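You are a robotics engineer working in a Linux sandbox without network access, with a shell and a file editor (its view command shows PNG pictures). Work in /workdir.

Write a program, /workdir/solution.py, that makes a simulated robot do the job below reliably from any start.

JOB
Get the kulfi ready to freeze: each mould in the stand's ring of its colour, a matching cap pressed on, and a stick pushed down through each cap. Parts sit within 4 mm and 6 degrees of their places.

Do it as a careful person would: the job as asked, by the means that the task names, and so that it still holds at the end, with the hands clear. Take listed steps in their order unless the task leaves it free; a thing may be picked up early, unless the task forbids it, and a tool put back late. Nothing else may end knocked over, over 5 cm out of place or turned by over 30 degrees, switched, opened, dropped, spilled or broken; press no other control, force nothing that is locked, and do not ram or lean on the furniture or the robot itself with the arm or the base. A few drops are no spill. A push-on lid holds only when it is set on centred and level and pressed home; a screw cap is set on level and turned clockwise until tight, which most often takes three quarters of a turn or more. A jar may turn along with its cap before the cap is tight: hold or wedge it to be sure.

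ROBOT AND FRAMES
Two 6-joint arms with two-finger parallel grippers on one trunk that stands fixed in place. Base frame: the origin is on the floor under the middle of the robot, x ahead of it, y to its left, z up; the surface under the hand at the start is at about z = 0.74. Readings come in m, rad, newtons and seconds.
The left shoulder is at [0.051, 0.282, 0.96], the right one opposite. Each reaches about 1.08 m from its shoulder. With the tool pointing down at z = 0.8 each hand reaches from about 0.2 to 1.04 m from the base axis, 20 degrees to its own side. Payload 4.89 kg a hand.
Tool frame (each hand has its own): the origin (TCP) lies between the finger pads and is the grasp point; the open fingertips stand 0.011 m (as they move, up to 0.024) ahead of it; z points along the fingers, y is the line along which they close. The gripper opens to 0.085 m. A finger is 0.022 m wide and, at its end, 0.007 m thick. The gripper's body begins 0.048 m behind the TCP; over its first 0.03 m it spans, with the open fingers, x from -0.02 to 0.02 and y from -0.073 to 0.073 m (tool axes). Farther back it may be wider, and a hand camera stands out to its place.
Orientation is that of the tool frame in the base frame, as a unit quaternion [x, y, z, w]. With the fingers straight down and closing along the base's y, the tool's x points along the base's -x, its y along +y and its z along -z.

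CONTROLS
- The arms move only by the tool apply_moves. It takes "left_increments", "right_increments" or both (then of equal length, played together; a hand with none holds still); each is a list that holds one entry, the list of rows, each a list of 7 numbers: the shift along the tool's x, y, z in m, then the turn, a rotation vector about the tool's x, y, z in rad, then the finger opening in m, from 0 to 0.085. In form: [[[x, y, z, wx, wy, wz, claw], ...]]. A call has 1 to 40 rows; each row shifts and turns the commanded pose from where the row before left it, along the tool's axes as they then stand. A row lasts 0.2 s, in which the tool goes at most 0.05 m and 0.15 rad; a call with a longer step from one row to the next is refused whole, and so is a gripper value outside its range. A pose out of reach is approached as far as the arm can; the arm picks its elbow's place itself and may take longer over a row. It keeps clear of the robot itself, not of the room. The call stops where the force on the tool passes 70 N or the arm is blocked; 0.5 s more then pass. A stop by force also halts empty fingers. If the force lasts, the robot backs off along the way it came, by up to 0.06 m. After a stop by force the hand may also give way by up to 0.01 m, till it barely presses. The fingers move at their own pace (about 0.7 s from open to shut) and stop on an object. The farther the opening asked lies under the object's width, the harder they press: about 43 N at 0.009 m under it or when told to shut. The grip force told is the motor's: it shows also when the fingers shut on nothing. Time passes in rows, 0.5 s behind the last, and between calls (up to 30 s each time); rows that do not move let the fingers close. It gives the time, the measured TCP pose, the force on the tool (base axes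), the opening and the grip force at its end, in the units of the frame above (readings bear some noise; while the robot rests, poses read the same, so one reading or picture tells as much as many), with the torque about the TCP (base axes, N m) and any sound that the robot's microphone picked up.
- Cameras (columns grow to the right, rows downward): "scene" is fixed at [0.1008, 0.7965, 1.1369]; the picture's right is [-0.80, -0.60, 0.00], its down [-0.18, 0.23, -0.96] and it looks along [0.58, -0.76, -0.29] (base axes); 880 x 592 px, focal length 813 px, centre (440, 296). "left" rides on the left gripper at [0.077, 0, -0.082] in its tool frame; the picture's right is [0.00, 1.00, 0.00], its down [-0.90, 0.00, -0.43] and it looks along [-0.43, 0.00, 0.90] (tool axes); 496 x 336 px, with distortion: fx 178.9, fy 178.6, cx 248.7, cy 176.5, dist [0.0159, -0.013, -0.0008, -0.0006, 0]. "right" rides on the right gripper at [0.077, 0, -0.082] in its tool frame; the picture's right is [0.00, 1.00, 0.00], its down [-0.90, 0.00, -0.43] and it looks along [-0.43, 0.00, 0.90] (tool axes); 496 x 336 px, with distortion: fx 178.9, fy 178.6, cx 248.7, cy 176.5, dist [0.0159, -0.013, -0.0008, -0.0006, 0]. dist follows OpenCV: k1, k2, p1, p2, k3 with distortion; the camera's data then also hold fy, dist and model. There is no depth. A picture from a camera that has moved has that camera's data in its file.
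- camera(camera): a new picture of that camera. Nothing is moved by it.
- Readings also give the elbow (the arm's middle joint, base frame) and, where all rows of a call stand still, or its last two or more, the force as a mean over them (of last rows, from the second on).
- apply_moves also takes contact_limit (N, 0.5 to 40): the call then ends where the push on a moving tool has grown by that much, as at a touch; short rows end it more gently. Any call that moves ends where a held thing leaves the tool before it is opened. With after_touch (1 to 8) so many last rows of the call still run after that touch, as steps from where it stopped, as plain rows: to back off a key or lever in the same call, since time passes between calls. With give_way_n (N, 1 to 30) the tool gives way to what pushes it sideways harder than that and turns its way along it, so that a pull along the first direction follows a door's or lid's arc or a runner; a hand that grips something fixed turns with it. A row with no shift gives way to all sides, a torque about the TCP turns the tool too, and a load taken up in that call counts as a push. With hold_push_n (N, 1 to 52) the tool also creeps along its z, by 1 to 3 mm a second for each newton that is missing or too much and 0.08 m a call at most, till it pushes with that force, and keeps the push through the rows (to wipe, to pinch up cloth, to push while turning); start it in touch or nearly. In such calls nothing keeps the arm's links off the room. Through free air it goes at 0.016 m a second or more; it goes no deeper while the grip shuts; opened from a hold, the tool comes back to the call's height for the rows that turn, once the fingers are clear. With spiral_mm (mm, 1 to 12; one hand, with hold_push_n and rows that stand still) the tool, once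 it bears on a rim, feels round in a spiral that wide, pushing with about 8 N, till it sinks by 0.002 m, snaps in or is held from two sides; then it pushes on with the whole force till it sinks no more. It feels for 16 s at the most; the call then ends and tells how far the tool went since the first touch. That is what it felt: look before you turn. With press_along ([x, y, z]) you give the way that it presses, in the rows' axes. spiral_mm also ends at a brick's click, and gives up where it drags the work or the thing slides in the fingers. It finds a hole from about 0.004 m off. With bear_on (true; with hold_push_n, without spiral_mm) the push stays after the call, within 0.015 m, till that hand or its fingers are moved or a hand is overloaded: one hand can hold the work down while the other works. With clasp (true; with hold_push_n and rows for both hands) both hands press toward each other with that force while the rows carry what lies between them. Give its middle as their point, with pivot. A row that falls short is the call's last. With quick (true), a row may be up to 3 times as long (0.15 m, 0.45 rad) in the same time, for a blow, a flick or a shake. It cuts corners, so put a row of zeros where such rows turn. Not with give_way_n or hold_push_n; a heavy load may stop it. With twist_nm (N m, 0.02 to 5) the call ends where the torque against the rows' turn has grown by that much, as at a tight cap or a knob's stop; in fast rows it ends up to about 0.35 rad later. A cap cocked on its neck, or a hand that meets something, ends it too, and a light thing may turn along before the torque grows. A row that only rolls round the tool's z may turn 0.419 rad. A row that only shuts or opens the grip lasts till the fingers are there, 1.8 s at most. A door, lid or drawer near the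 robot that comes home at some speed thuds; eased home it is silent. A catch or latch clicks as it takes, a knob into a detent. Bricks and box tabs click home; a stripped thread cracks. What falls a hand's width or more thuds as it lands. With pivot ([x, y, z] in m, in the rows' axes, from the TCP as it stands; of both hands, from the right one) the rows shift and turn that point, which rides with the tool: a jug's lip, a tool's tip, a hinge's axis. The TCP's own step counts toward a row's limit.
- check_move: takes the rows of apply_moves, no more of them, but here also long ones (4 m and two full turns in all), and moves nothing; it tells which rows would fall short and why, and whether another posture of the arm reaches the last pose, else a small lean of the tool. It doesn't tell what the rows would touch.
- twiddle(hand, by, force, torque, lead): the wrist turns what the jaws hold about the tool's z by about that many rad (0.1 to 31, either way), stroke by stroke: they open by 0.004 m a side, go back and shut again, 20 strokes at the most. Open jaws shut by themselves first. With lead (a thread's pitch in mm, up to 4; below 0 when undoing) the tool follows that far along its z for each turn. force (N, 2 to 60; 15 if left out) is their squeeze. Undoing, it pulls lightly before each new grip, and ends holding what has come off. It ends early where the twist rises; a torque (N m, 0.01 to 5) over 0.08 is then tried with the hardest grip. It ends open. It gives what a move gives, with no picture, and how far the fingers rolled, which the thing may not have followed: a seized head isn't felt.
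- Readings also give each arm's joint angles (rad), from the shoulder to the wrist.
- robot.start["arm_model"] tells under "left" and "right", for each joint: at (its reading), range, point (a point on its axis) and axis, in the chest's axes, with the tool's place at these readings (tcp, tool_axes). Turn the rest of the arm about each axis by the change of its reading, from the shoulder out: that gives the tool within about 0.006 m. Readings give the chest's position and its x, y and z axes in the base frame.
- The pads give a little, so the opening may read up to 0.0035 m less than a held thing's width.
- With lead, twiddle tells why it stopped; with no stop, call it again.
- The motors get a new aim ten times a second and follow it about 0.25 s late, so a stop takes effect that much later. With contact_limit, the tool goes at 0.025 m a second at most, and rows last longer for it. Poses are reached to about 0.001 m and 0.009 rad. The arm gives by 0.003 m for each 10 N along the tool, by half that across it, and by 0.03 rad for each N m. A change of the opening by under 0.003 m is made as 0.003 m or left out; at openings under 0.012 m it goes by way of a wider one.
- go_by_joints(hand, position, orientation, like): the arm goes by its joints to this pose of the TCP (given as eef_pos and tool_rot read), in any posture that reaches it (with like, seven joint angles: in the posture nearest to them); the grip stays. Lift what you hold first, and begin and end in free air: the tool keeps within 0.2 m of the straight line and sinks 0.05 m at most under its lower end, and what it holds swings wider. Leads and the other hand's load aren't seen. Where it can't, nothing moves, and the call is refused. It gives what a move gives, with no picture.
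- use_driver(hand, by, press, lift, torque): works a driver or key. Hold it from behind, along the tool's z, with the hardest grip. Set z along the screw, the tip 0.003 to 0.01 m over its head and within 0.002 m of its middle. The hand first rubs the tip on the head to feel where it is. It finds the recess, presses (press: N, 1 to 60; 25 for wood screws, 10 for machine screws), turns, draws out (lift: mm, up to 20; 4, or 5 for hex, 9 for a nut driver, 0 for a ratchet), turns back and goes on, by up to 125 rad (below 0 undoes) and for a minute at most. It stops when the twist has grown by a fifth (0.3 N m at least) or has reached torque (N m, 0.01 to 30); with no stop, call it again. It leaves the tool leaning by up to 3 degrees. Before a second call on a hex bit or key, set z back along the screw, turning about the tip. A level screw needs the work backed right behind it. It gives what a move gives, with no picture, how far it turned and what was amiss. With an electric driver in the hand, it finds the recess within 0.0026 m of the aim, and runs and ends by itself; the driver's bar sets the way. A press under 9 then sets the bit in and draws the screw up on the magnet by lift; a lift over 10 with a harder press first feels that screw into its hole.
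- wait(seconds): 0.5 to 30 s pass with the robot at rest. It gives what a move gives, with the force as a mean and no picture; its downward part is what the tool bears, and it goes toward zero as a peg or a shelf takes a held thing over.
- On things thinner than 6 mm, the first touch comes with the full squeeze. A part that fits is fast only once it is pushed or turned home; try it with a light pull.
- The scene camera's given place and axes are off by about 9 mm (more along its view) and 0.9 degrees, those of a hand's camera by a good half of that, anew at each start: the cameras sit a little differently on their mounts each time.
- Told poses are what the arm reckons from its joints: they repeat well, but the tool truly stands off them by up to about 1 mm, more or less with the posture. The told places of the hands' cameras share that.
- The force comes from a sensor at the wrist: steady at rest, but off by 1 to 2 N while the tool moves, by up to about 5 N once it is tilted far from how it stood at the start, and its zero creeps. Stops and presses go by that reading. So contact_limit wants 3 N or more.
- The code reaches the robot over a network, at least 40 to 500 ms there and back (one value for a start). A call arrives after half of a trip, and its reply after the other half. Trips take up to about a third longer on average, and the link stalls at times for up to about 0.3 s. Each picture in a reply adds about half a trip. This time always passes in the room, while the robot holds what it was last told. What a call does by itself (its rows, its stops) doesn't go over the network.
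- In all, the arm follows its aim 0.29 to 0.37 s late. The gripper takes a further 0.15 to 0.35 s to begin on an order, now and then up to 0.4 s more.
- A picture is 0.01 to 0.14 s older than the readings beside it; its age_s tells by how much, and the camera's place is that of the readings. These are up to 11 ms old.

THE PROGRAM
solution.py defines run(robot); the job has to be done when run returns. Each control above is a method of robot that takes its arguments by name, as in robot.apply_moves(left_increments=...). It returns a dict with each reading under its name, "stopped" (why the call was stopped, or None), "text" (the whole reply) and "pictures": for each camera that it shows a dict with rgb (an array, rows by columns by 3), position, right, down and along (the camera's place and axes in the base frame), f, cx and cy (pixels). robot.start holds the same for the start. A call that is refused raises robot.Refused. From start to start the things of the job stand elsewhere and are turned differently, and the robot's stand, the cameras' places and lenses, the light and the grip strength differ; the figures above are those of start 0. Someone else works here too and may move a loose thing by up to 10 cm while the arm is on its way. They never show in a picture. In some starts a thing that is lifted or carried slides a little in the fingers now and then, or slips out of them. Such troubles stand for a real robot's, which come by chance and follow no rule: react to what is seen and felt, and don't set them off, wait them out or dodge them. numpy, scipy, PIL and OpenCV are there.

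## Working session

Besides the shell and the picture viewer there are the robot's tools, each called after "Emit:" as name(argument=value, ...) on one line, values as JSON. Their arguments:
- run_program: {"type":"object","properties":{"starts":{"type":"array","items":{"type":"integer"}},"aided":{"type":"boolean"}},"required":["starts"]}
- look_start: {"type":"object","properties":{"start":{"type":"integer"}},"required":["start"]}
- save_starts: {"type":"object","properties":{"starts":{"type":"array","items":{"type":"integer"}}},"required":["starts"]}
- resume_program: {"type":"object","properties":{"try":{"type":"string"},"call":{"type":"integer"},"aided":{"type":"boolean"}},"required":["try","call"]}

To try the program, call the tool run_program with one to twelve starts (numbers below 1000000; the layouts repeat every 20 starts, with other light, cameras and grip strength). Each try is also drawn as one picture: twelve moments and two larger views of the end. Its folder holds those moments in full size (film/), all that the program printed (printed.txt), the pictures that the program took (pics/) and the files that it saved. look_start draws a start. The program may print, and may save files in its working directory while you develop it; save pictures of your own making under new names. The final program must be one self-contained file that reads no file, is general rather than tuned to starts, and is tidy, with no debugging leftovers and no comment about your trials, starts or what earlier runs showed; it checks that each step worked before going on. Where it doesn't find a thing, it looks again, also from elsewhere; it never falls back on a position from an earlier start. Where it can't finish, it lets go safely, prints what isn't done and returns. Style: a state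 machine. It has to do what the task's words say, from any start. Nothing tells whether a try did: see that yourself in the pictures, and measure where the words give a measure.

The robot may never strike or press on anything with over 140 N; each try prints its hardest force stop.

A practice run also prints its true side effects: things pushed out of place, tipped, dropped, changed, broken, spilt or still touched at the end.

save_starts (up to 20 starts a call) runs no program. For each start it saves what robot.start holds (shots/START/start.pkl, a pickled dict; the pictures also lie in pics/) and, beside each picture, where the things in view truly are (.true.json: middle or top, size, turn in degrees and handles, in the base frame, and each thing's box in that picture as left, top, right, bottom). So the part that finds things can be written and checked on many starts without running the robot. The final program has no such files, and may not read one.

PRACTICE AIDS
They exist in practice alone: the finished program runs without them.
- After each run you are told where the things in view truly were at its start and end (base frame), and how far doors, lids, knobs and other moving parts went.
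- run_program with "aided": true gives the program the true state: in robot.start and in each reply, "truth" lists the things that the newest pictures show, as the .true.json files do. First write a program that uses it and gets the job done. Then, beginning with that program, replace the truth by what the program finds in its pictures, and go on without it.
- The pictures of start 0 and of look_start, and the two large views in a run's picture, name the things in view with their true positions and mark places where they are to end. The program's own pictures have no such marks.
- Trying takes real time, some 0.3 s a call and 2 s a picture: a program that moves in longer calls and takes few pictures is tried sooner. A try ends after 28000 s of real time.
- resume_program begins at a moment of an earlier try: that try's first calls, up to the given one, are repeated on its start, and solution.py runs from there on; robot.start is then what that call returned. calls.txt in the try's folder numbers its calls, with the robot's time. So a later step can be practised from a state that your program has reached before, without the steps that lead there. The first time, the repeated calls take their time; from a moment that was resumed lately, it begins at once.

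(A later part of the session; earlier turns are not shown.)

```bash
cd /workdir; cat src/d_plan.py
```

```text
# ------------------------------------------------------------------ how to hold a part

@dataclass(frozen=True)
class Hold:
    """A way to pinch a part."""
    lean: float           # of the fingers, against the part's axis
    depth: float          # of the pinched point, below the part's head
    pad: tuple            # where that point lies between the fingers: tool x and z
    wide: float           # the opening for coming and going
    shut: float
    final: bool = True    # whether the part can go into the stand like this
    probe: float = 0.0    # how far the fingertips feel on for something to rest on
    slack: float = 0.005  # how far short of their place they may come to rest

    @property
    def aslant(self):
        return abs(self.lean) > 0.7

    def pose(self, part, heading):
        r = attitude(heading, self.lean, part.axis)
        return Pose(part.head - self.depth * part.axis - r.apply([self.pad[0], 0.0, self.pad[1]]), r)

    def approach(self, part, heading):
        """The three poses by which the fingers come round the part."""
        pose = self.pose(part, heading)
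        if not self.aslant:
            return pose.shifted(0.03 * part.axis), pose.shifted(0.03 * part.axis), pose
        near = pose.shifted(0.014 * unit(pose.back - (pose.back @ part.axis) * part.axis))
        return near.shifted(0.035 * pose.back), near, pose


def corner_hold(lean, depth):
    """A lying stick is pinched by the fingertips' lowest corners, just above what it lies on."""
    pad = np.sign(lean) * (0.0022 * np.cos(lean) - 0.011), FINGERTIP - 0.0022 * abs(np.sin(lean))
    return Hold(lean, depth, pad, 0.016, 0.0, 0 < lean < 1 and depth <= 0.02, 0.012, 0.014)


SLANTS = (0.75, -0.75, 1.15, -1.15, 1.57, -1.57, 2.0, -2.0, 2.35, -2.35)
UPRIGHT_HOLDS = (
    [Hold(lean, 0.010, (0, 0.012), 0.058, 0.038) for lean in (0.0, 0.17, 0.35)],
    [Hold(lean, -0.011 * np.tan(lean), (0, FINGERTIP), 0.028, 0.004, lean == 0, 0.007) for lean in (0.0, 0.15, 0.3)],
    [Hold(lean, 0.015, (0, 0.005), 0.020, 0.0) for lean in (0.0, 0.2, 0.4, 0.6)])
FALLEN_HOLDS = (
    [Hold(lean, 0.008, (0, 0.012), 0.060, 0.038, 0 <= lean < 1) for lean in (0.0, 0.4, 0.6, 0.85, *SLANTS)]
    + [Hold(lean, 0.050, (0, 0.014), 0.046, 0.026, False) for lean in SLANTS[2:]],
    [replace(hold, final=False) for hold in UPRIGHT_HOLDS[CAP]]
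    + [Hold(lean, 0.006, (0, 0.016), 0.062, 0.042, False) for lean in (0.0, 0.4, -0.4, *SLANTS, 2.15, -2.15, 2.75, -2.75, np.pi)],
    UPRIGHT_HOLDS[STICK] + [corner_hold(lean, depth) for lean in SLANTS[:6] for depth in (0.02, 0.04, 0.0625, 0.09)])
# (tilt, bearing, gap to the table) at which a part may be let go; a cap that is tilted by less than 65 degrees tips upright
RESTS = (list(product((78, 96), (90, -90), [0.0])),
         [(0, 0, 0.0), (180, 0, 0.0), *product((35, 45, 52, 58), range(0, 360, 30), (0.0, 0.01, 0.02, 0.03))],
         list(product([90], (90, -90), [0.0])))
STEEPEST = np.radians([58, 80, 58])
HEADROOM, IMPOSSIBLE = 0.016, 1000.0


@dataclass
class Errand:
    """One part on its way to a ring, or else to a free spot from which it can be taken on."""
    arm: Arm
    part: Part
    hold: Hold
    heading: float
    ring: int
    relay: bool = False
    held: Part = None
    goal: Pose = None
    tries: int = 0
    home: bool = False

    def aim_at(self, place, heading):
        """Set the goal at which the held part has this place."""
        r = attitude(heading, self.hold.lean, place.axis)
        r = r * Rotation.from_rotvec(np.cross(self.held.axis, r.inv().apply(place.axis)))
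        self.goal = Pose(place.head - r.apply(self.held.head), r)


# ------------------------------------------------------------------ what is known of the scene

class Scene:
    """The stand, the loose parts and the furniture around them."""
    BEDS = {MOULD: (0.047, PLATE_RISE), STICK: (0.022, HOLDER_TOP)}

    def __init__(self):
        self.stand = Stand(np.array([0.0, 0.0, TABLE_HEIGHT + PLATE_RISE]), 0.5)
        self.loose, self.card, self.beds = [], [], {kind: [] for kind in self.BEDS}
        self.phantoms, self.failed_grasps = [], []
        self.reference, self.sticks_touched = StickHunt([], self.stand, []), False

    def others(self, part):
        return [other for other in self.loose if part is None or np.linalg.norm(other.middle - part.middle) > 0.002]

    def lack(self, kind, colour):
        """How many such parts are still needed and not accounted for."""
        stages = self.stand.stages if colour is None else self.stand.stages[colour::3]
        return sum(stage <= kind for stage in stages) - sum((part.kind, part.colour) == (kind, colour) for part in self.loose)

    def take_stock(self, views, first_kind, rigour=1.0):
        """List the parts that stand upright, and the rack and the holder that they stand in."""
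        found = find_lodgers(views, self.stand) + find_sticks(views, self.stand, rigour)
        found += [part for kind in range(first_kind, STICK) for part in find_discs(views, kind, self.stand)]
        self.loose = []
        for part in found:
            doubted = any(part.kind == old.kind and apart(part.head, old.head) < 0.015 for old in self.phantoms)
            self.loose += [part] * (self.lack(part.kind, part.colour) > 0 and not doubted)
        for kind, (radius, top) in self.BEDS.items():
            feet = [np.array([*part.head[:2], self.stand.table]) for part in self.loose if part.kind == kind]
            if sum(all(apart(foot, drum.origin) > 0.01 for drum in self.beds[kind]) for foot in feet) > 1:
                self.beds[kind] = [Drum(foot, UP, radius, 0, top) for foot in feet]
        if self.lack(STICK, None) == 0 and not self.sticks_touched:
            self.reference = self.hunt(views, STICK, None)

    def hunt(self, views, kind, colour):
        known = self.stand.parts() + self.loose
        if kind == STICK:
            return StickHunt(views, self.stand, known, self.reference if self.lack(STICK, None) else None)
        return DiscHunt(views, kind, colour, self.stand, known)

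    def ranked(self, finds):
        """The parts of these (rating, part), best first; those near a failed grasp count for less."""
        def worth(find):
            return find[0] - 0.15 * sum(apart(old.p, find[1].middle) < 0.07 for old in self.failed_grasps)
        return [part for _, part in sorted(finds, key=worth, reverse=True)]

    def enter(self, part):
        """List a part that was hunted for; it counts as fallen unless it stands as parts do at the start."""
        part = part.reversed() if part.kind == STICK and part.axis[2] < 0 else part
        usual = self.stand.table + USUAL_HEIGHTS[part.kind]
        if part.tilt < 0.2 and abs(part.head[2] - usual) < 0.01:
            part = part if part.kind == CAP else part.placed(np.array([*part.head[:2], usual]), UP)
            part = replace(part, fallen=False)
        known = any(np.linalg.norm(part.middle - other.middle) < 0.015 for other in self.loose + self.stand.parts()
                    if (other.kind, other.colour) == (part.kind, part.colour))
        self.loose += [part] * (self.lack(part.kind, part.colour) > 0 and not known)

    def obstacles(self, without=None):
        drums = [drum for part in self.stand.parts() + self.others(without) for drum in part.solids()]
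        return Obstacles(drums + self.stand.frame() + self.beds[MOULD] + self.beds[STICK] + self.card, self.stand.table)

    def height(self, held=None):
        """The TCP's height at which the hand, and what it holds, pass over all the parts."""
        tallest = self.stand.table + USUAL_HEIGHTS[STICK]
        if FINISHED in self.stand.stages:
            tallest = self.stand.seated(STICK, 0).head[2]
        return tallest + HEADROOM + max(0.03, np.linalg.norm([held.head, held.foot], axis=1).max() if held else 0.0)

    def lookout(self, arm, r, held):
        """The pose from which a held part and the stand are measured; a stick's tip lies before the plate's middle."""
        return arm.viewpoint(self.stand.centre, r, self.height(held), held.foot if held.kind == STICK else None)

    def free_spot(self, part):
        """A place on the bare table before the stand, with room for the hand."""
        obstacles = self.obstacles(part)
        spots = [np.array([max(self.stand.centre[0] - back, 0.38), y, self.stand.table])
                 for back in (0.21, 0.26) for y in (0.05, -0.05, 0.15, -0.15)]
        return max(spots, key=lambda spot: min(obstacles.distance(spot), 0.11))

    def way_out(self, part):
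        """The level shift that draws a part out from under the plate."""
        rims = np.concatenate([drum.rims() for drum in part.solids()])
        under = rims[rims[:, 2] < self.stand.centre[2] - 0.005]
        shifts = np.outer(np.arange(0, 0.15, 0.005), level(bearing(part.middle - self.stand.centre)))
        return next((s for s in shifts if (apart(under + s, self.stand.centre) > PLATE_RADIUS + 0.008).all()), shifts[-1])


# ------------------------------------------------------------------ planning

class Planner:
    """Chooses which hand takes which part, and how."""

    def __init__(self, scene, arms):
        self.scene, self.arms = scene, arms

    def cost(self, arm, part, hold, heading, obstacles, in_stand=False, leeway=0.0):
        """How awkward it is for this arm to hold the part where it is."""
        scene, (far, near, pose) = self.scene, hold.approach(part, heading)
        pad = [hold.pad[0], 0.0, hold.pad[1]]
        alike = [(old.r.inv() * pose.r).magnitude() < 0.3 for old in scene.failed_grasps
                 if np.linalg.norm(pose.outer(pad) - old.p) < 0.013]
        if pose.back[2] < np.cos(STEEPEST[part.kind]) or (part.fallen and any(alike)):
            return IMPOSSIBLE
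        held = part.held_at(pose)
        visits = [pose, pose.at_height(scene.height(held))] + [scene.lookout(arm, pose.r, held)] * in_stand
        spare = min(arm.spare(visit) for visit in visits)
        if spare < -leeway:
            return IMPOSSIBLE
        shifts = [np.zeros(3)]
        if part.fallen:
            shifts = [0.005 * unit(near.p - pose.p), near.p - pose.p, *(far.p - pose.p + np.outer(np.arange(7) * 0.02, UP))]
        middles, radii = arm.spheres(pose, hold.wide)
        room = obstacles.room(middles + np.array(shifts)[:, None], radii).min(0)
        if room.min() < 0.001:
            return IMPOSSIBLE
        cost = ((1 - room / 0.022).clip(0) ** 2).sum() + max(0, 1 - spare / 0.04) ** 2 + np.arccos(min(pose.back[2], 1))
        cost += 0.1 * (arm.heading(pose) - arm.outward(pose.p)) ** 2
        in_line = [abs(np.sin(heading - scene.stand.angle - k * np.pi / 3)) < 0.25
                   for k, stage in enumerate(scene.stand.stages) if stage == FINISHED and in_stand and hold.lean > 0.1]
        return cost + 2 * (len(alike) + sum(alike) + any(in_line))

    def best_heading(self, arm, part, hold, obstacles, even=False, **options):
        """(cost, heading) of the best way round to use this hold; if `even`, with both fingers at one height."""
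        headings = np.radians(np.arange(-180, 180, 180 if even else 15))
        headings += bearing(part.axis) if part.tilt > 0.3 else arm.outward(part.head)
        return min((self.cost(arm, part, hold, heading, obstacles, **options), heading) for heading in headings)

    def best_take(self, arm, part, hold):
        """(cost, heading, part) of the best way to take a part; either end of a fallen stick may serve as its head."""
        ends, obstacles = [part] + [part.reversed()] * (part.fallen and part.kind == STICK), self.scene.obstacles(part)
        even = part.kind == STICK and part.tilt > 1.2
        return min(((*self.best_heading(arm, end, hold, obstacles, even), end) for end in ends), key=lambda take: take[0])

    def best_put(self, arm, kind, k, hold, leeway=0.0):
        """(cost, heading) of the best way to put a part into ring k."""
        seated = self.scene.stand.seated(kind, k)
        return self.best_heading(arm, seated, hold, self.scene.obstacles(seated), in_stand=True, leeway=leeway)

    def best_rest(self, arm, part, hold):
        """(cost, heading, place) of the best way to lay a part down, reckoned a little above a free spot."""
        spot, obstacles, rests = self.scene.free_spot(part) + 0.006 * UP, self.scene.obstacles(part), []
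        for tilt, way, gap in RESTS[part.kind]:
            axis = Rotation.from_euler("ZY", [way, tilt], degrees=True).apply(UP)
            place = Part(part.kind, part.colour, axis * LENGTHS[part.kind] / 2, axis, bool(tilt))
            place = place.placed(place.head + spot + (gap - place.lowest) * UP, axis)
            cost, heading = self.best_heading(arm, place, hold, obstacles, even=0 < tilt < 180)
            rests.append((cost + 0.15 * tilt * (part.kind == CAP) + 60 * gap, heading, place))
        return min(rests, key=lambda rest: rest[0])

    def direct_errand(self, parts, holds, rings, busy, setbacks):
        """The easiest errand of a plan that serves as many rings as can be, or None."""
        costs, errands, kind = np.full((len(rings), len(parts)), IMPOSSIBLE), {}, parts[0].kind
        for arm, hold in product(self.arms, [hold for hold in holds if hold.final]):
            takes = [self.best_take(arm, part, hold) for part in parts]
            for i, k in enumerate(rings):
                put = self.best_put(arm, kind, k, hold)[0] + (arm not in busy)
                for j, (take, heading, part) in enumerate(takes):
                    if part.colour in (None, k % 3) and take + put < costs[i, j]:
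                        costs[i, j], errands[i, j] = take + put, Errand(arm, part, hold, heading, k)
        pairs = [pair for pair in zip(*linear_sum_assignment(costs)) if pair in errands]
        return errands.get(min(pairs, key=lambda pair: costs[pair] + setbacks[kind, rings[pair[0]]], default=None))

    def relay_errand(self, parts, holds, rings):
        """An errand that brings a part to a free spot, where it can be taken better, or None."""
        best, errand = IMPOSSIBLE, None
        for part, arm, hold in product(parts, self.arms, holds):
            wanted = [k for k in rings if part.colour in (None, k % 3)]
            if wanted and (part.fallen or (part.kind == CAP and apart(part.head, self.scene.free_spot(part)) > 0.12)):
                take, heading, end = self.best_take(arm, part, hold)
                if take < best and (cost := take + self.best_rest(arm, end, hold)[0]) < best:
                    best, errand = cost, Errand(arm, end, hold, heading, wanted[0], relay=True)
        return errand

    def next_errand(self, kind, rings, busy, setbacks):
        """What to do next: first the fallen parts, then those in a ring by chance, then the rest."""
        parts = [part for part in self.scene.loose if part.kind == kind]
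        upright = [part for part in parts if not part.fallen]
        lodgers = [part for part in upright if apart(part.head, self.scene.stand.centre) < PLATE_RADIUS]
        for group, holds in (([part for part in parts if part.fallen], FALLEN_HOLDS[kind]),
                             (lodgers, UPRIGHT_HOLDS[kind]), (upright, UPRIGHT_HOLDS[kind])):
            errand = group and (self.direct_errand(group, holds, rings, busy, setbacks) or self.relay_errand(group, holds, rings))
            if errand:
                return errand
        return None
```

```bash
cd /workdir; sed -n 1,290p src/e_job.py
```

```text
# ------------------------------------------------------------------ the job

class State(Enum):
    LOCATE = auto()
    CALIBRATE = auto()
    SURVEY = auto()
    SEARCH = auto()
    STUDY = auto()
    CHOOSE = auto()
    EXAMINE = auto()
    GRASP = auto()
    CARRY = auto()
    SEAT_MOULD = auto()
    PRESS_CAP = auto()
    PUSH_STICK = auto()
    CHECK = auto()
    SET_DOWN = auto()
    RECOVER = auto()
    INSPECT = auto()
    PARK = auto()
    DONE = auto()


class Job:
    TRIES_PER_ERRAND, SETBACKS_PER_STEP, SETBACKS_IN_ALL, ROUNDS_IN_VAIN = 5, 20, 70, 4

    def __init__(self, robot):
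        self.robot = robot
        self.arms = [Arm(robot, "left"), Arm(robot, "right")]
        self.uncalibrated, self.out = list(self.arms), list(self.arms)
        self.scene = Scene()
        self.planner = Planner(self.scene, self.arms)
        self.views, self.leads, self.finds = [], [], []
        self.errand, self.surveyed = None, None
        self.surveys = self.in_vain = 0
        self.setbacks, self.abandoned = Counter(), set()

    def run(self):
        state = State.LOCATE
        while state is not State.DONE:
            try:
                state = getattr(self, state.name.lower())()
            except (Setback, self.robot.Refused) as trouble:
                print(f"{state.name.lower()}: {trouble}")
                state = self.after_setback(state)
        self.report()

    def after_setback(self, state):
        self.setbacks[(self.errand.part.kind, self.errand.ring) if self.errand else None] += 1
        if state in (State.EXAMINE, State.GRASP) and not self.errand.held:
            self.scene.phantoms.append(self.errand.part)
        if state is State.RECOVER and self.errand:
            self.errand.tries += 3
        excess = sum(self.setbacks.values()) - self.SETBACKS_IN_ALL
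        if excess > 15:
            return State.DONE
        if state is State.PARK or (excess > 0 and not self.held):
            return State.PARK
        return State.RECOVER

    def report(self):
        undone = [f"{COLOURS[k % 3]} ring {k + 1} has no {KINDS[stage]}"
                  for k, stage in enumerate(self.stand.stages) if stage != FINISHED]
        print("Not done: " + "; ".join(undone) if undone else "Done: six moulds seated, capped and given sticks.")

    @property
    def stand(self):
        return self.scene.stand

    @property
    def kind(self):
        """The kind of part whose turn it is, or FINISHED."""
        return min((stage for k, stage in enumerate(self.stand.stages) if k not in self.abandoned), default=FINISHED)

    @property
    def held(self):
        """The part that is in the fingers, in the tool frame, or None."""
        return self.errand.held if self.errand and self.errand.arm.holding else None

    @property
    def rigour(self):
        """The share of the usual evidence that is asked of a find; it falls with each search in vain."""
        return 1 - 0.12 * self.in_vain

    def waiting(self):
        return [k for k, stage in enumerate(self.stand.stages) if stage == self.kind and k not in self.abandoned]

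    def missing(self):
        """The colours in which parts of the present kind are not accounted for."""
        return [colour for colour in ([None] if self.kind == STICK else range(3)) if self.scene.lack(self.kind, colour) > 0]

    # ---------------------------------------------------------- looking

    def use(self, arm):
        """Make room for this arm by parking the other."""
        for other in [other for other in self.out if other is not arm]:
            home = Pose(np.array([0.40, np.sign(other.base[1]) * 0.52, self.stand.table + 0.3]), attitude(0.0))
            other.travel(home, self.scene.height() + 0.02)
            self.out.remove(other)
        self.out = [arm] if arm else []
        return arm

    def arm_for(self, point):
        return min(self.arms, key=lambda arm: apart(arm.base, point) + 0.1 * (arm not in self.out))

    def vantage(self, arm, pose):
        """The pose, shifted toward or away from the shoulder until it is within reach and clear, or None."""
        obstacles, inward = self.scene.obstacles(), -0.01 * level(arm.outward(pose.p))
        for near in (pose.shifted(k * inward) for k in sorted(range(-25, 40), key=abs)):
            if arm.spare(near) > 0.004 and obstacles.room(*arm.spheres(near, arm.opening)).min() > 0.006:
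                return near
        return None

    def look_from(self, arm, pose):
        if not (pose := self.vantage(arm, pose)):
            raise Setback(f"a viewpoint is out of the {arm.side} hand's reach")
        self.use(arm).travel(pose, self.scene.height(self.held))
        return arm.look()

    def overview(self, arm, target, lean):
        return self.look_from(arm, arm.viewpoint(target, attitude(0.0, lean), self.stand.table + 0.29))

    def tour(self, stops):
        """Each arm's views of its side of the table; a stop gives x from the stand, which of two lanes, and the lean."""
        middle = self.stand.centre - PLATE_RISE * UP + 0.05 * (self.surveys > 1) * level(2.1 * self.surveys)
        lanes = {"left": (0.04, 0.28), "right": (-0.17, -0.39)}
        return [self.overview(arm, middle + [x, lanes[arm.side][lane], 0], lean)
                for arm in sorted(self.arms, key=lambda arm: arm not in self.out) for x, lane, lean in stops]

    def sight_stand(self, view):
        """The stand as the view shows it, or None."""
        screens = self.held.carried_to(view.tool).screens() if self.held else ()
        found, fit = fit_stand(view, self.stand, 0.0002, (4, 3, 2), screens)
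        return found if fit.support > 0.55 and fit.count > 100 else find_stand(view, self.stand, screens=screens)

    def view_stand(self, arm, viewpoint):
        """A view from viewpoint() in which the stand is where it was last measured."""
        for _ in range(4):
            pose = viewpoint()
            view = self.look_from(arm, pose)
            found = self.sight_stand(view)
            steady = found and apart(found.rings(), self.stand.rings()).max() < 0.006
            found = found or self.sight_stand(self.look_from(arm, pose.shifted(0.12 * UP)))
            if not found:
                break
            self.scene.stand = found
            if steady:
                return view
        raise Setback("the stand is not to be seen")

    def measure_seated(self, view, kind, k, screens=()):
        """The part of this kind in ring k as the view shows it, or None."""
        nominal = self.stand.seated(kind, k)
        screens = [*screens, *(drum for j in range(6) if j != k for drum in self.stand.load(j))]
        if kind == MOULD:
            return nominal if wall_tint(view, nominal, screens) > 0.7 else None
        if kind == STICK:
            return nominal if shaft_cover(view, self.stand.seated(CAP, k)) > 0.6 else None
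        cap, fit = fit_part([view], nominal, (0.002, 0.002, 0.0003), 0.02, (3, 2, 1.5), screens, self.stand.backdrop(k % 3))
        return cap if fit.support > 0.5 else None

    def sight_seated(self, arm, kind, k):
        """The part of this kind in ring k as seen aslant from one side or another, or None."""
        for turn in (0.5, -0.6):
            r = attitude(arm.outward(self.stand.centre) + turn, 0.35 if kind == STICK else 0.55)
            view = self.view_stand(arm, lambda: arm.viewpoint(self.stand.rings()[k], r, self.scene.height()))
            if part := self.measure_seated(view, kind, k):
                return part
        return None

    def measure_upright(self, views, old):
        """An upright loose part measured again near where it was seen, or None."""
        if old.kind == STICK:
            part, score = refine_stick(views, old)
            return part if score > 0.45 else None
        screens = self.stand.screens() + [drum for other in self.scene.loose for drum in other.drums()]
        backdrop = self.stand.backdrop(old.colour)
        shift, tilt = (((0.004, 0.004, 0.0002), 0.003), ((0.004, 0.004, 0.003), 0.15))[old.kind]
        part, fit = fit_part(views, old, shift, tilt, (6, 4, 3, 2, 1.5), screens, backdrop)
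        last = fit_part(views[-1:], part, (0.0003,) * 3, 0.005, (1.5,), screens, backdrop)[1]
        return part if min(fit.support, last.support) > 0.35 else None

    def measure_fallen(self, views, part, lead):
        """A part that was hunted for, fitted more closely if it may be upright; a cap is turned the right way round."""
        if part.kind == MOULD and part.tilt < 0.5 and abs(part.head[2] - self.stand.seated(MOULD, 0).head[2]) < 0.012:
            return self.measure_upright(views, part.placed(np.array([*part.head[:2], self.stand.seated(MOULD, 0).head[2]]), UP)) or part
        if part.kind != CAP:
            return part
        screens = self.stand.frame() + [drum for other in self.stand.parts() + self.scene.loose for drum in other.drums()]
        sides = [fit_part(views, side, (0.003,) * 3, 0.15, (5, 4, 3, 2, 1.5), screens) for side in (part, part.reversed())]
        fitted, fit = max(sides, key=lambda side: bore_shade(views, side[0]) + side[1].support + 0.1 * side[0].axis @ lead.axis)
        if fitted.tilt < 0.5 and fit.support > 0.4:
            return fitted
        part = max(part, part.reversed(), key=lambda side: side.axis @ fitted.axis)
        return part if part.tilt < 2.7 else part.placed(part.middle - CAP_SKIRT / 2 * UP, -UP)

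    def measure_held(self, view):
        """Measure how the part sits in the fingers."""
        part = self.held.carried_to(view.tool)
        if part.kind == STICK:
            tip = held_tip(view, part)
            if tip is None:
                raise Setback("the held stick's tip is not to be seen")
            axis = unit(part.head - self.errand.hold.depth * part.axis - tip)
            part = part.placed(tip + STICK_LENGTH * axis, axis)
        else:
            part, fit = fit_part([view], part, (0.003, 0.003, 0.001), 0.03, (6, 4, 2, 1.5))
            if fit.support < 0.3:
                raise Setback(f"the held {part.name} is not to be seen")
        self.errand.held = part.held_at(view.tool)
        return part

    # ---------------------------------------------------------- handling

    def lower(self, clearance, overshoot):
        """Lower the held part to its goal; how far above it the part met something."""
        arm, held, goal = self.errand.arm, self.errand.held, self.errand.goal
        arm.travel(goal.at_height(self.scene.height(held)), self.scene.height(held))
        if not arm.feel(goal.shifted((clearance + 0.008) * UP), 5):
            goal = arm.trimmed(goal, held.foot)
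            if not (arm.feel(goal.shifted((clearance + 0.002) * UP), 5) or arm.feel(goal.shifted(-overshoot * UP), 4)):
                raise Setback(f"the {held.name} met nothing where its place should be")
        return self.short_by()

    def short_by(self):
        return self.errand.arm.pose.p[2] - self.errand.goal.p[2]

    def gauge_stick(self):
        """Touch the cap's face with the stick to learn how far it hangs out of the fingers."""
        errand, arm = self.errand, self.errand.arm
        beside = arm.aim.shifted(0.012 * UP + arm.aim.r.apply([0.0, 0.015, 0.0]))
        arm.move(arm.aim.shifted(0.012 * UP), beside, step=0.01)
        if arm.feel(beside.shifted(-0.028 * UP), 4):
            stick = errand.held.carried_to(arm.pose)
            slid = stick.foot[2] - self.stand.seated(CAP, errand.ring).head[2]
            errand.held = stick.placed(stick.head - slid * stick.axis, stick.axis).held_at(arm.pose)

    def poke_round(self):
        """Try for the cap's hole with the stick at points around the goal; whether the stick went in."""
        arm, mouth = self.errand.arm, self.errand.goal.shifted((STICK_LENGTH - STICK_PROUD) * UP)
        for offset in np.concatenate([0.002 * level(np.arange(6) * np.pi / 3), 0.004 * level(np.arange(10) * np.pi / 5)]):
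            above = mouth.shifted(offset + 0.006 * UP)
            arm.move(arm.aim.at_height(above.p[2]), above, step=0.01)
            if not arm.feel(above.shifted(-0.022 * UP), 4):
                return True
        return False

    def let_go(self):
        """Open the fingers and take the hand off the part."""
        arm, hold = self.errand.arm, self.errand.hold
        arm.grip(hold.wide)
        self.errand.held = None
        if arm.aim.p[2] < self.scene.height():
            off = arm.aim.shifted(0.035 * hold.aslant * arm.aim.back)
            arm.rise(off, max(self.scene.height(), off.p[2] + 0.02))

    # ---------------------------------------------------------- the states

    def locate(self):
        for x, y in ((0.62, 0.2), (0.7, 0.45), (0.7, -0.05), (0.5, 0.3), (0.6, -0.3)):
            view = self.overview(self.arms[int(y < 0)], np.array([x, y, self.stand.table]), 0.2)
            found = find_stand(view, self.stand, 0.01 if self.uncalibrated else 0.0002)
            if found:
                self.scene.stand = found.moved([*found.centre[:2], self.stand.centre[2], found.angle])
                if self.uncalibrated:
                    return State.CALIBRATE
                return State.CHECK if self.errand and self.errand.tries else State.SURVEY
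        raise Setback("no stand found")

    def calibrate(self):
        arm, centre = self.uncalibrated[0], self.stand.centre
        outward = arm.outward(centre)
        for base_lean in np.arange(0, 0.8, 0.1):
            poses = []
            for spin, lean, roll, rise in ((0, 0, 0, 0.125), (1.4, 0, 0, 0.125), (1.4, 0, 0.3, 0.125),
                                           (0, 0.45, 0, 0.11), (-1.4, 0, -0.3, 0.125), (-1.4, 0, 0, 0.125),
                                           (0, 0, 0, 0.185)):
                tilt = Rotation.from_rotvec(-(base_lean + lean) * level(outward + np.pi / 2))
                axis = (tilt * Rotation.from_rotvec(roll * level(outward))).apply(UP)
                poses.append(arm.viewpoint(centre, attitude(outward + spin, 0.0, axis), centre[2] + rise))
            if min(arm.spare(pose) for pose in poses) > 0.005:
                break
        stand = solve_mount(arm, [self.look_from(arm, pose) for pose in poses], self.stand)
        if stand is None:
            raise Setback(f"the {arm.side} camera's views of the stand disagree")
        self.scene.stand = stand
        self.uncalibrated.remove(arm)
        return State.CALIBRATE if self.uncalibrated else State.SURVEY
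```

```bash
cd /workdir; sed -n 290,540p src/e_job.py
```

```text
        return State.CALIBRATE if self.uncalibrated else State.SURVEY

    def survey(self):
        """Look over the table for the parts that stand upright."""
        self.surveys = self.surveys + 1 if self.surveyed == self.kind else 0
        self.errand, self.surveyed = None, self.kind
        self.views = self.tour(((0.05, 0, 0.4), (0.13, 0, 0.14), (0.13, 1, 0.14), (0.05, 1, 0.4)))
        self.scene.card = find_card(self.views, self.stand)
        self.scene.take_stock(self.views, self.kind, self.rigour)
        return State.SEARCH if self.kind == STICK or self.missing() else State.CHOOSE

    def search(self):
        """Look straight down on the table, too, and gather leads to the parts that are still missing."""
        self.views += self.tour(((-0.12, 1, -0.3), (0.1, 1, -0.3), (0.1, 0, -0.3), (-0.12, 0, -0.3)))
        self.scene.take_stock(self.views, self.kind, self.rigour)
        leads = []
        for colour in self.missing():
            hunt = self.scene.hunt(self.views, self.kind, colour)
            leads += [lead for lead in hunt.find(self.stand.centre, (0.34, 0.6), 0.17)[:5] if lead[0] > hunt.LEAD]
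        self.leads, self.finds = self.scene.ranked(leads), []
        return State.STUDY

    def study(self):
        """Follow up the next lead with close views; finds that are not sure wait until no lead is left."""
        self.leads = [lead for lead in self.leads if lead.colour in self.missing()]
        if not self.leads:
            for part in self.scene.ranked(self.finds):
                self.scene.enter(part)
            self.finds = []
            return State.CHOOSE
        lead = self.leads.pop(0)
        arm = self.arm_for(lead.middle)
        poses = [arm.viewpoint(lead.middle, attitude(arm.outward(lead.middle) + turn, lean), self.scene.height())
                 for turn, lean in ((-1.6, 0.45), (-0.5, 0.45), (0.5, 0.45), (1.6, 0.45), (0.0, -0.1), (0.0, -0.6))]
        views = [self.look_from(arm, pose) for pose in poses if self.vantage(arm, pose)]
        hunt = self.scene.hunt(views, lead.kind, lead.colour)
        for rating, part in hunt.find(lead.middle, 0.09)[:1]:
            if rating > hunt.SURE:
                self.scene.enter(self.measure_fallen(views, part, lead))
            elif rating > hunt.LIKELY * self.rigour:
                self.finds.append((rating, self.measure_fallen(views, part, lead)))
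        return State.STUDY

    def choose(self):
        self.errand = None
        self.abandoned |= {k for k in self.waiting() if self.setbacks[self.kind, k] >= self.SETBACKS_PER_STEP}
        if self.kind == FINISHED:
            return State.INSPECT
        if self.surveyed != self.kind:
            return State.SURVEY
        self.errand = self.planner.next_errand(self.kind, self.waiting(), self.out, self.setbacks)
        if self.errand:
            self.setbacks[self.kind, self.errand.ring] += self.errand.relay
            return State.GRASP if self.errand.part.fallen else State.EXAMINE
        self.scene.phantoms, self.scene.failed_grasps = [], []
        self.in_vain += 1
        if self.in_vain <= self.ROUNDS_IN_VAIN:
            return State.LOCATE
        self.abandoned |= set(self.waiting())
        self.in_vain = 0
        return State.CHOOSE

    def examine(self):
        """Measure an upright part from close by, just before it is taken."""
        errand, arm, old, scene = self.errand, self.use(self.errand.arm), self.errand.part, self.scene
        arm.opening = errand.hold.wide
        if old.kind == STICK:
            views = [self.look_from(arm, arm.viewpoint(old.head - 0.03 * UP, attitude(turn, 0.6), scene.height()))
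                     for turn in (-0.6, 0.6)]
        else:
            hover = errand.hold.pose(old, errand.heading).shifted(0.02 * old.axis + 0.025 * UP)
            above = hover.at_height(max(scene.height(), hover.p[2] + 0.03))
            beside = max((above.shifted(side * level(errand.heading + np.pi / 2)) for side in (-0.09, 0.09)), key=arm.spare)
            views = [self.look_from(arm, beside)]
            arm.move(above)
            if arm.feel(hover, 6):
                raise Setback(f"the hand met something on its way to the {old.name}")
            views.append(arm.look())
        scene.loose = scene.others(old)
        part = self.measure_upright(views, old)
        if part is None or (part.kind == CAP and bore_shade(views, part) < bore_shade(views, part.reversed())):
            raise Setback(f"the {old.name} does not stand where it was seen")
        errand.part = part
        scene.loose.append(part)
        cost = self.planner.cost(arm, part, errand.hold, errand.heading, scene.obstacles(part))
        if cost > min(self.planner.best_take(arm, part, errand.hold)[0] + 1.5, IMPOSSIBLE - 1):
            self.setbacks[part.kind, errand.ring] += 1
            return State.CHOOSE
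        return State.GRASP

    def grasp(self):
        errand, arm, part, hold = self.errand, self.use(self.errand.arm), self.errand.part, self.errand.hold
        far, near, goal = hold.approach(part, errand.heading)
        way, arm.opening = unit(goal.p - near.p), hold.wide
        height = max(far.p[2], self.scene.height() * (part.fallen or part.kind == STICK))
        arm.travel(far.at_height(height), height)
        self.scene.failed_grasps.append(Pose(part.head - hold.depth * part.axis, goal.r))
        self.scene.sticks_touched |= part.kind == STICK
        if arm.feel(far, 6) or arm.feel(near, 6):
            raise Setback(f"the hand met something on its way to the {part.name}")
        touched = arm.feel(arm.trimmed(goal, np.zeros(3)).shifted(hold.probe * way), 4)
        short = (goal.p - arm.pose.p) @ way
        if short > hold.slack or (part.kind == CAP and hold.probe and short < -hold.slack):
            raise Setback(f"the fingers did not come down round the {part.name} as expected")
        held = part.held_at(arm.pose.shifted(short * way * bool(touched and hold.probe)))
        if touched:
            arm.send([arm.aim.shifted(-(0.0005 if hold.aslant else 0.0012) * way)] * 2)
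        arm.grip(hold.shut)
        if not arm.holding:
            raise Setback(f"the fingers did not close on the {part.name}")
        lifted = arm.aim.shifted(0.003 * UP + self.scene.way_out(part) if part.tilt > 0.7 else 0.02 * part.axis)
        if part.fallen and (arm.feel(lifted, 8) or arm.feel(lifted := lifted.shifted(0.08 * UP), 10)):
            raise Setback(f"the {part.name} is caught on something")
        self.scene.failed_grasps.pop()
        self.scene.loose = self.scene.others(part)
        errand.held = held.placed(held.head * [1, 0, 1], unit(held.axis * [1, 0, 1]))
        arm.rise(lifted, self.scene.height(errand.held))
        return State.SET_DOWN if errand.relay else State.CARRY

    def carry(self):
        """Bring the part over the stand, and measure both in one view."""
        errand, arm, kind = self.errand, self.errand.arm, self.errand.part.kind
        errand.tries += 1
        heading = None

        def viewpoint():
            nonlocal heading
            for k in [errand.ring] + [k for k in self.waiting() if errand.part.colour in (None, k % 3)]:
                cost, heading = self.planner.best_put(arm, kind, k, errand.hold, 0.006)
                if cost < IMPOSSIBLE:
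                    errand.ring = k
                    return self.scene.lookout(arm, attitude(heading, errand.hold.lean), errand.held)
            errand.tries = self.TRIES_PER_ERRAND
            raise Setback(f"the ring is no longer within the {arm.side} hand's reach")

        view = self.view_stand(arm, viewpoint)
        if not self.held:
            raise Setback(f"the {errand.part.name} is no longer in the hand")
        part, place = self.measure_held(view), self.stand.seated(kind, errand.ring)
        if kind == STICK and (cap := self.measure_seated(view, CAP, errand.ring, part.screens())):
            place = place.placed(np.array([*cap.head[:2], place.head[2]]), UP)
        errand.aim_at(place, heading)
        return (State.SEAT_MOULD, State.PRESS_CAP, State.PUSH_STICK)[kind]

    def seat_mould(self):
        if not -0.006 < self.lower(0.02, 0.008) < 0.012:
            raise Setback(f"the {self.errand.part.name} did not come to rest in its ring")
        self.errand.home = True
        self.let_go()
        return State.CHECK

    def press_cap(self):
        errand, arm = self.errand, self.errand.arm
        arm.snapped = False
        if self.lower(CAP_SKIRT, 0.005) > 0.006:
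            arm.spiral(4)
        if self.short_by() > 0.006:
            raise Setback(f"the {errand.part.name} did not go over its mould's rim")
        touch = arm.aim
        for depth in (0.008, 0.012, 0.016, 0.020, 0.023):
            if not arm.snapped:
                arm.send(arm.path(arm.aim, touch.shifted(-depth * UP), 0.002) + [touch.shifted(-depth * UP)] * 2)
        arm.send(arm.path(arm.aim, touch.shifted(-0.001 * UP), 0.004))
        if not arm.snapped:
            raise Setback(f"the {errand.part.name} did not snap home")
        errand.home = True
        self.let_go()
        return State.CHECK

    def push_stick(self):
        errand, arm, stroke = self.errand, self.errand.arm, STICK_LENGTH - STICK_PROUD
        if self.lower(stroke, 0.012) > stroke - 0.016:
            if errand.tries in (1, 4):
                self.gauge_stick()
            if errand.tries in (1, 4) or not self.poke_round():
                raise Setback("the stick missed the hole in the cap")
        if self.short_by() > 0.003:
            arm.feel(arm.aim.at_height(errand.goal.p[2] - 0.012), 8)
        if self.short_by() > 0.03:
            raise Setback("the stick did not go down through the cap")
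        errand.home = True
        self.let_go()
        return State.CHECK

    def check(self):
        """See whether the part is in its ring, be it put there or dropped."""
        errand, kind, k = self.errand, self.errand.part.kind, self.errand.ring
        errand.tries = 0
        part = self.sight_seated(errand.arm, kind, k)
        if part is None:
            print(f"check: the {errand.part.name} is not seen in its ring")
            self.setbacks[kind, k] += 1
            return State.SURVEY
        if errand.home or kind == STICK:
            self.stand.stages[k] += 1
            self.surveys = self.in_vain = 0
        else:
            self.scene.loose.append(part)
        return State.CHOOSE

    def set_down(self):
        """Lay the held part on a free spot, or else put it back where it came from."""
        errand, arm, part = self.errand, self.errand.arm, self.errand.part
        errand.tries = max(errand.tries, self.TRIES_PER_ERRAND) + 1
        cost, heading, place = self.planner.best_rest(arm, part, errand.hold)
        if cost >= IMPOSSIBLE:
            heading, place = errand.heading, part
        errand.aim_at(place, heading)
        arm.travel(errand.goal.at_height(self.scene.height(errand.held)), self.scene.height(errand.held))
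        tipping = place is not part and part.kind == CAP and 0 < place.tilt < np.pi / 2
        arm.feel(errand.goal.shifted(-(0.004 if tipping else 0.014) * UP), 4)
        if not self.held:
            raise Setback(f"the {part.name} is no longer in the hand")
        self.let_go()
        self.errand, self.leads = None, [place] * place.fallen
        self.scene.loose += [place] * (not place.fallen)
        return State.STUDY

    def recover(self):
        errand = self.errand
        if self.held and errand.tries < self.TRIES_PER_ERRAND + 2:
            errand.arm.rise(errand.arm.aim, self.scene.height(self.held))
            return State.SET_DOWN if errand.relay or errand.tries >= self.TRIES_PER_ERRAND else State.CARRY
        if self.held:
            errand.arm.feel(errand.arm.aim.at_height(self.stand.table), 4)
        if errand:
            self.let_go()
        return State.LOCATE

    def inspect(self):
        """Look at each finished ring once more; one that shows no stick is taken up again."""
        arm = self.arm_for(self.stand.centre)
        for k, stage in enumerate(self.stand.stages):
            if stage == FINISHED and not self.sight_seated(arm, STICK, k):
                self.stand.stages[k] = CAPPED
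                self.setbacks[STICK, k] += self.SETBACKS_PER_STEP // 2
        return State.PARK if self.kind == FINISHED else State.SURVEY

    def park(self):
        self.use(None)
        return State.DONE


def run(robot):
    Job(robot).run()
```

```bash
cd /workdir; cat harness.py; cat t22.py; cat t39.py; ls runs/019_start89 | head; cat exp_drop.py
```

```text
# ---- development harness
import pickle as _pk, time as _tm, traceback as _tb
np.set_printoptions(precision=4, suppress=True, linewidth=200)
_LOG, _TXT, _J = [], [], []
def _n(*a): _TXT.append(' '.join(('%.4g' % x) if isinstance(x, float) else str(x) for x in a))
def _mm(v): return '[' + ' '.join('%.1f' % (1000 * x) for x in np.ravel(v)) + ']'
def _look(self):
    r = self.robot.camera(camera=self.side); pic = dict(r['pictures'][self.side]); v = View(pic, self)
    pic['rgb'] = cv2.imencode('.png', np.asarray(pic['rgb']))[1]; j = _J[0]; e = j.errand
    pt = lambda p: p and (p.kind, p.colour, p.head, p.axis, p.fallen)
    _LOG.append(dict(tag=_J[1], cam=self.side, pic=pic, truth=r.get('truth'), p=self.pose.p, q=self.pose.r.as_quat(), w=float(self.reading('grip_width')), t=self.reply['clock'],
        mount=self.mount, balance=self.balance, stand=(j.stand.centre, j.stand.angle, list(j.stand.stages)), part=e and pt(e.part), held=e and pt(e.held), ring=e and e.ring, loose=[pt(p) for p in j.scene.loose]))
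    _J[2] = r.get('truth') or []
    _n('  look', len(_LOG) - 1, self.side, self.pose.p); return v
Arm.look = _look
def _err(p):
    T = [t for t in _J[2] if t['name'].endswith('kulfi ' + KINDS[p.kind])]
    if not T: return ''
    c = p.head - p.axis * (0.049, 0.0025, 0.0625)[p.kind]
    t = min(T, key=lambda t: np.linalg.norm(np.array(t['centre']) - c)); d = c - t['centre']
    return 'err ' + _mm(d) + ' ttilt %s' % t['tilt'] if np.linalg.norm(d) < 0.025 else ''
def _wrap(name, say, cls=None):
    f = getattr(cls, name) if cls else globals()[name]
    def g(*a, **k):
        r = f(*a, **k); s = say(r, *a)
        if s: _n('   ', name, *s)
        return r
    setattr(cls, name, g) if cls else globals().__setitem__(name, g)
_wrap('fit_part', lambda r, v, p, *a: _J[1] not in ('survey', 'search') and (len(v), r[0].name, 'sup %.2f/%d' % (r[1].support, r[1].count), r[0].head, 'd', _mm(r[0].head - p.head), 'tilt %.1f' % np.degrees(r[0].tilt), _err(r[0])))
_wrap('fit_stand', lambda r, v, s, *a: _J[1] != 'calibrate' and ('sup %.2f/%d' % (r[1].support, r[1].count), r[0].centre, 'd', _mm(r[0].centre - s.centre), '%.1f' % np.degrees(r[0].angle - s.angle)))
_wrap('refine_stick', lambda r, v, s, *a: (len(v), '%.2f' % r[1], r[0].head, 'd', _mm(r[0].head - s.head), _err(r[0])))
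_wrap('held_tip', lambda r, v, s: ('None',) if r is None else ('d', _mm(v.tool.r.inv().apply(r - s.foot))))
_wrap('solve_mount', lambda r, a, *_: (a.side, r and r.centre, _mm(a.mount)))
_wrap('find_discs', lambda r, v, k, *a: (KINDS[k], *[p.name[0] for p in r]))
_wrap('find_sticks', lambda r, *a: (len(r),))
_wrap('find_lodgers', lambda r, *a: [p.name for p in r])
_wrap('shaft_cover', lambda r, *a: ('%.2f' % r,))
_wrap('bore_shade', lambda r, *a: ('%.2f' % r,))
_ps = lambda p: '%s mid %s axis %s tilt %.0f%s %s' % (p.name, np.round(p.middle, 3), np.round(p.axis, 2), np.degrees(p.tilt), ' FALLEN' * p.fallen, _err(p))
_wrap('find', lambda r, *a: ['\n        %.2f %s' % (x, _ps(p)) for x, p in r[:5]], Hunt)
_wrap('enter', lambda r, s, p: (_ps(s.loose[-1]),), Scene)
_wrap('aim_at', lambda r, e, p, h: (_ps(p), 'back', e.goal.back), Errand)
_wrap('search', lambda r, j: ['TRUTH'] + ['%s %s %s;' % (t['name'].replace('kulfi ', ''), t['centre'], t.get('tilt')) for t in _alltruth(_LOG[-16:]) if t.get('tilt', 0) > 8], Job)
def _alltruth(es):
    T = {}
    for e in es:
        for t in e['truth'] or []: T[t['name'], tuple(np.round(t['centre'], 2))] = t
    return T.values()
_wrap('feel', lambda r, a, g, l: (r, a.pose.p, 'left', _mm(a.pose.p - g.p), 'F', a.reading('contact_force')), Arm)
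_wrap('spiral', lambda r, a, w: (a.pose.p, a.reading('contact_force'), a.reply['text'][-300:].replace('\n', '|')), Arm)
_wrap('grip', lambda r, a, o: (o, float(a.reading('grip_width')), float(a.reading('finger_force'))), Arm)
_wrap('trimmed', lambda r, a, g, p: (_mm(r.p - g.p),), Arm)
_wrap('measure_held', lambda r, j, v: (_mm(j.errand.held.head), _mm(j.errand.held.foot), 'w', v.gap, _err(r)), Job)
_wrap('choose', lambda r, j: j.errand and (j.errand.arm.side, _ps(j.errand.part), 'ring', j.errand.ring, 'lean', j.errand.hold.lean, 'depth', j.errand.hold.depth, 'shut', j.errand.hold.shut, 'RELAY' * j.errand.relay, 'back', j.errand.hold.pose(j.errand.part, j.errand.heading).back), Job)
_wrap('send', lambda r, a, p: (a.reply.get('heard') or (r and 'was asked' not in r) or np.linalg.norm(a.reading('contact_force')) > 12) and (a.reply.get('heard'), r, a.pose.p, a.reading('contact_force')), Arm)
_wrap('wall_tint', lambda r, *a: _J[1] not in ('survey', 'search') and ('%.2f' % r,))
_send = Arm.send
def _send2(self, poses, **k):
    a = self.aim
    try: return _send(self, poses, **k)
    except Setback:
        _n('    SLIP from', a.p, 'at', self.pose.p, 'to', poses[-1].p, self.reply.get('heard'), self.reply['clock']); print('slip at', np.round(self.pose.p, 3)); raise
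Arm.send = _send2
def _state(name):
    f = getattr(Job, name)
    def g(self):
        _J[1] = name; _n(name.upper(), 't', max(a.reply['clock'] for a in self.arms), 'call', _C[0])
        try: return f(self)
        except Exception as e: _n('!!', repr(e)); raise
    setattr(Job, name, g)
for _s in State:
    if _s is not State.DONE: _state(_s.name.lower())
_C = [0]
class _Rob:
    def __init__(s, r): s._r = r
    def __getattr__(s, n):
        x = getattr(s._r, n)
        if n in ('apply_moves', 'camera', 'wait', 'go_by_joints'): _C[0] += 1
        return x
def run(robot):
    import resource
    j = Job(_Rob(robot)); _J[:] = [j, '', []]; t0 = _tm.time(); c0 = _tm.process_time()
    try: j.run()
    except Exception: print(_tb.format_exc()[-900:])
    _n('stages', j.stand.stages, dict(j.setbacks)); _n('real', _tm.time() - t0, 'cpu', _tm.process_time() - c0, 'MB', resource.getrusage(0).ru_maxrss // 1024)
    open('log.txt', 'w').write('\n'.join(_TXT) + '\n'); _pk.dump(_LOG, open('log.pkl', 'wb'))
from dev import *
import time
class R:
    start=pickle.load(open('shots/0/start.pkl','rb'))
arms=[Arm(R,'left'),Arm(R,'right')]
if __name__=='__main__':
  # last stick, fallen flat at the free spot: which rings can be served?
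  for sx,sy in ((0.54,0.10),(0.54,0.31),(0.73,0.1),(0.73,0.31),(0.63,0.2)):
    out=[]
    for k in range(6):
        S=Scene(); S.stand=Stand(np.array([sx,sy,0.818]),0.3,[3]*6); S.stand.stages[k]=2; P=Planner(S,arms)
        S.card=[Drum(np.array([sx+0.185,y,0.74]),unit(np.array([.45,0,1])),0.014,0,0.28) for y in np.arange(sy-.2,sy+.2,.015)]
        h=[h for h in FALLEN_HOLDS[STICK] if h.final and h.aslant][0]
        out.append(' / '.join('%6.1f'%P.best_put(a,STICK,k,h)[0] for a in arms))
    print(sx,sy,' | '.join(out))
    out=[]
    for k in range(6):
        S=Scene(); S.stand=Stand(np.array([sx,sy,0.818]),0.3,[1]*6); S.stand.stages[k]=0; P=Planner(S,arms)
        h=[h for h in FALLEN_HOLDS[MOULD] if h.lean==0.75][0]
        out.append(' / '.join('%6.1f'%P.best_put(a,MOULD,k,h)[0] for a in arms))
    print('   mould ',' | '.join(out))
from t22 import *
done=set()
for d in sorted(glob.glob('runs/01[5-8]_*')):
    n=int(d.split('start')[1])%20
    if n in done or n%2!=int(sys.argv[1]): continue
    done.add(n)
    L=pickle.load(open(d+'/log.pkl','rb')); J=[i for i,e in enumerate(L) if e['tag']=='survey'][:8]
    for i in J: L[i]['pic']['rgb']=cv2.imdecode(L[i]['pic']['rgb'],1)
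    V=[rv(L[i]) for i in J]; S=Scene(); S.stand=V[0].stand; S.stand.stages=[0]*6; S.card=find_card(V,S.stand); S.take_stock(V,0); P=Planner(S,arms); out=[]
    for kind in range(3):
        S.stand.stages=[kind]*6; S.loose=[p for p in S.loose if p.kind>=kind]
        H=[h for h in UPRIGHT_HOLDS[kind]]
        t=[min(P.best_take(a,p,h)[0] for a in arms for h in H) for p in S.loose if p.kind==kind]
        u=[min(P.best_put(a,kind,k,h)[0] for a in arms for h in H if h.final) for k in range(6)]
        out.append('%d take<%.1f put<%.1f'%(len(t),max(t),max(u)))
    print(d[5:],*out,sep=' | ',flush=True)
calls.txt
film
film.png
log.pkl
log.txt
pics
printed.txt
solution.py

# ---- drop experiment
_D = dict(left=None, p=__P__, rng=np.random.default_rng())
_send3 = Arm.send
def _send4(self, poses, **k):
    e = _J[0].errand
    if _D['left'] is not None and e and e.held and not k.get('hold_push_n'):
        pts = np.array([self.aim.p] + [p.p for p in poses]); run_ = np.cumsum(np.linalg.norm(np.diff(pts, axis=0), axis=1))
        if run_[-1] > _D['left']:
            i = int(np.argmax(run_ > _D['left'])); _D['left'] = None
            poses = poses[:i + 3]; rows, last = [], self.aim; wide = float(self.reading('grip_width')) + 0.009
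            for j, pose in enumerate(poses):
                rows.append([*last.inner(pose.p).tolist(), *(last.r.inv() * pose.r).as_rotvec().tolist(), float(self.opening) if j < i else max(wide, 0.016)]); last = pose
            self.reply = self.robot.apply_moves(**{f"{self.side}_increments": [rows]}); self.aim = last; self.opening = max(wide, 0.016)
            self.reply = self.robot.wait(seconds=1.0)
            _n('    DROP', e.part.name, 'at', poses[i].p, self.reply.get('heard'), self.reply['clock'])
            raise Setback('drop')
        _D['left'] -= run_[-1]
    return _send3(self, poses, **k)
Arm.send = _send4
_grasp0 = Job.grasp
def _grasp1(self):
    k = self.errand.part.kind
    _D['left'] = _D['rng'].uniform(*((0.09, 0.5), (0.05, 0.55), (0.11, 0.55))[k]) if _D['rng'].random() < _D['p'][k] else None
    return _grasp0(self)
Job.grasp = _grasp1
__X__
```

```bash
cd /workdir; sed -n 215,305p runs/019_start89/log.txt | cut -c1-200 | grep -v "look_from\|send" | head -60
```

```text
    find 
        0.91 orange mould mid [0.547 0.122 0.757] axis [ 0.98 -0.09  0.17] tilt 80 FALLEN err [0.6 0.0 -0.1] ttilt 78 
        0.00 orange mould mid [1.072 0.232 0.929] axis [0.95 0.17 0.27] tilt 74 FALLEN  
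        0.00 orange mould mid [ 0.848 -0.215  0.9  ] axis [ 0.17 -0.84 -0.52] tilt 121 FALLEN 
    search TRUTH orange mould [0.546, 0.122, 0.757] 78;
STUDY t 415.5 call 186
  look 61 left [0.5628 0.1465 0.9198]
  look 62 left [0.5314 0.1478 0.9204]
  look 63 left [0.5165 0.1236 0.919 ]
  look 64 left [0.5316 0.0958 0.9189]
  look 65 left [0.5963 0.0909 0.9185]
  look 66 left [0.6764 0.0423 0.919 ]
    find 
        0.91 orange mould mid [0.547 0.122 0.757] axis [ 0.97 -0.11  0.22] tilt 77 FALLEN err [1.3 -0.3 0.2] ttilt 78
    enter orange mould mid [0.547 0.122 0.757] axis [ 0.97 -0.11  0.22] tilt 77 FALLEN err [1.3 -0.3 0.2] ttilt 78
STUDY t 467 call 199
CHOOSE t 467 call 199
    choose left orange mould mid [0.627 0.411 0.795] axis [0. 0. 1.] tilt 0 err [-0.6 0.8 -0.3] ttilt 0 ring 5 lean 0 depth 0.01 shut 0.038  back [0.0001 0.0005 1.    ]
EXAMINE t 467 call 199
  look 67 left [0.6293 0.5    0.9196]
    feel False [0.6276 0.4107 0.8904] left [0.2 -0.1 -0.3] F [ 1.  -0.8 -1. ]
  look 68 left [0.6276 0.4107 0.8904]
    fit_part 2 orange mould sup 0.78/148 [0.627  0.411  0.8437] d [-0.5 0.1 -0.1] tilt 0.0 err [-1.0 0.9 -0.3] ttilt 0
    fit_part 1 orange mould sup 0.82/76 [0.627  0.411  0.8436] d [-0.0 -0.0 -0.0] tilt 0.1 err [-1.0 0.9 -0.4] ttilt 0
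GRASP t 481.7 call 204
    feel False [0.6271 0.4099 0.875 ] left [0.1 -1.1 -0.7] F [ 0.5 -0.1 -0.5]
    feel False [0.6271 0.4099 0.875 ] left [0.1 -1.1 -0.7] F [ 0.5 -0.1 -0.5]
    trimmed [-0.1 1.1 0.0]
    feel False [0.6274 0.4112 0.8457] left [0.5 -0.9 0.0] F [ 0.4 -0.4 -0.7]
    grip 0.038 0.043 24.3
CARRY t 493.2 call 208
  look 69 left [0.6171 0.2565 0.9891]
    fit_stand sup 0.93/287 [0.5847 0.2304 0.8182] d [-0.0 0.2 0.0] 0.0
    fit_part 1 orange mould sup 0.79/39 [0.617  0.2562 0.9874] d [0.2 -0.0 0.3] tilt 0.2 err [0.1 0.3 -0.6] ttilt 0
    measure_held [0.2 -0.2 1.7] [-0.2 -0.1 99.7] w 0.043 err [0.1 0.3 -0.6] ttilt 0
    aim_at orange mould mid [0.635 0.195 0.795] axis [0. 0. 1.] tilt 0  back [0.003  0.0032 1.    ]
SEAT_MOULD t 495.9 call 210
    feel False [0.6353 0.1947 0.876 ] left [0.0 -0.1 2.1] F [ 0.7 -1.  -1.7]
    trimmed [-0.1 -0.1 0.0]
    feel False [0.6347 0.1939 0.8697] left [-0.4 -0.8 1.8] F [ 0.6 -0.4 -1.8]
    feel True [0.6356 0.1941 0.8457] left [0.5 -0.6 7.8] F [ 1.1 -1.  -0.3]
    grip 0.058 0.0584 0.1
CHECK t 516.6 call 216
  look 70 left [0.6351 0.194  0.9197]
    fit_stand sup 0.79/178 [0.5848 0.2301 0.8182] d [0.1 -0.3 -0.0] 0.0
    wall_tint 0.98
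CHOOSE t 519.3 call 218
LOCATE t 519.3 call 218
  look 71 left [0.5859 0.1994 1.0305]
    fit_stand sup 0.88/276 [0.5848 0.2301 0.8182] d [-1.2 -0.9 0.0] -0.1
SURVEY t 522.7 call 220
  look 72 left [0.5367 0.2699 1.0303]
  look 73 left [0.6986 0.2696 1.0297]
  look 74 left [0.6989 0.5094 1.0298]
  look 75 left [0.5369 0.5098 1.0297]
  look 76 right [0.5371 0.0594 1.0307]
  look 77 right [0.7003 0.0601 1.0304]
  look 78 right [ 0.6981 -0.1603  1.0305]
  look 79 right [ 0.5364 -0.1592  1.0303]
    find_sticks 6
```

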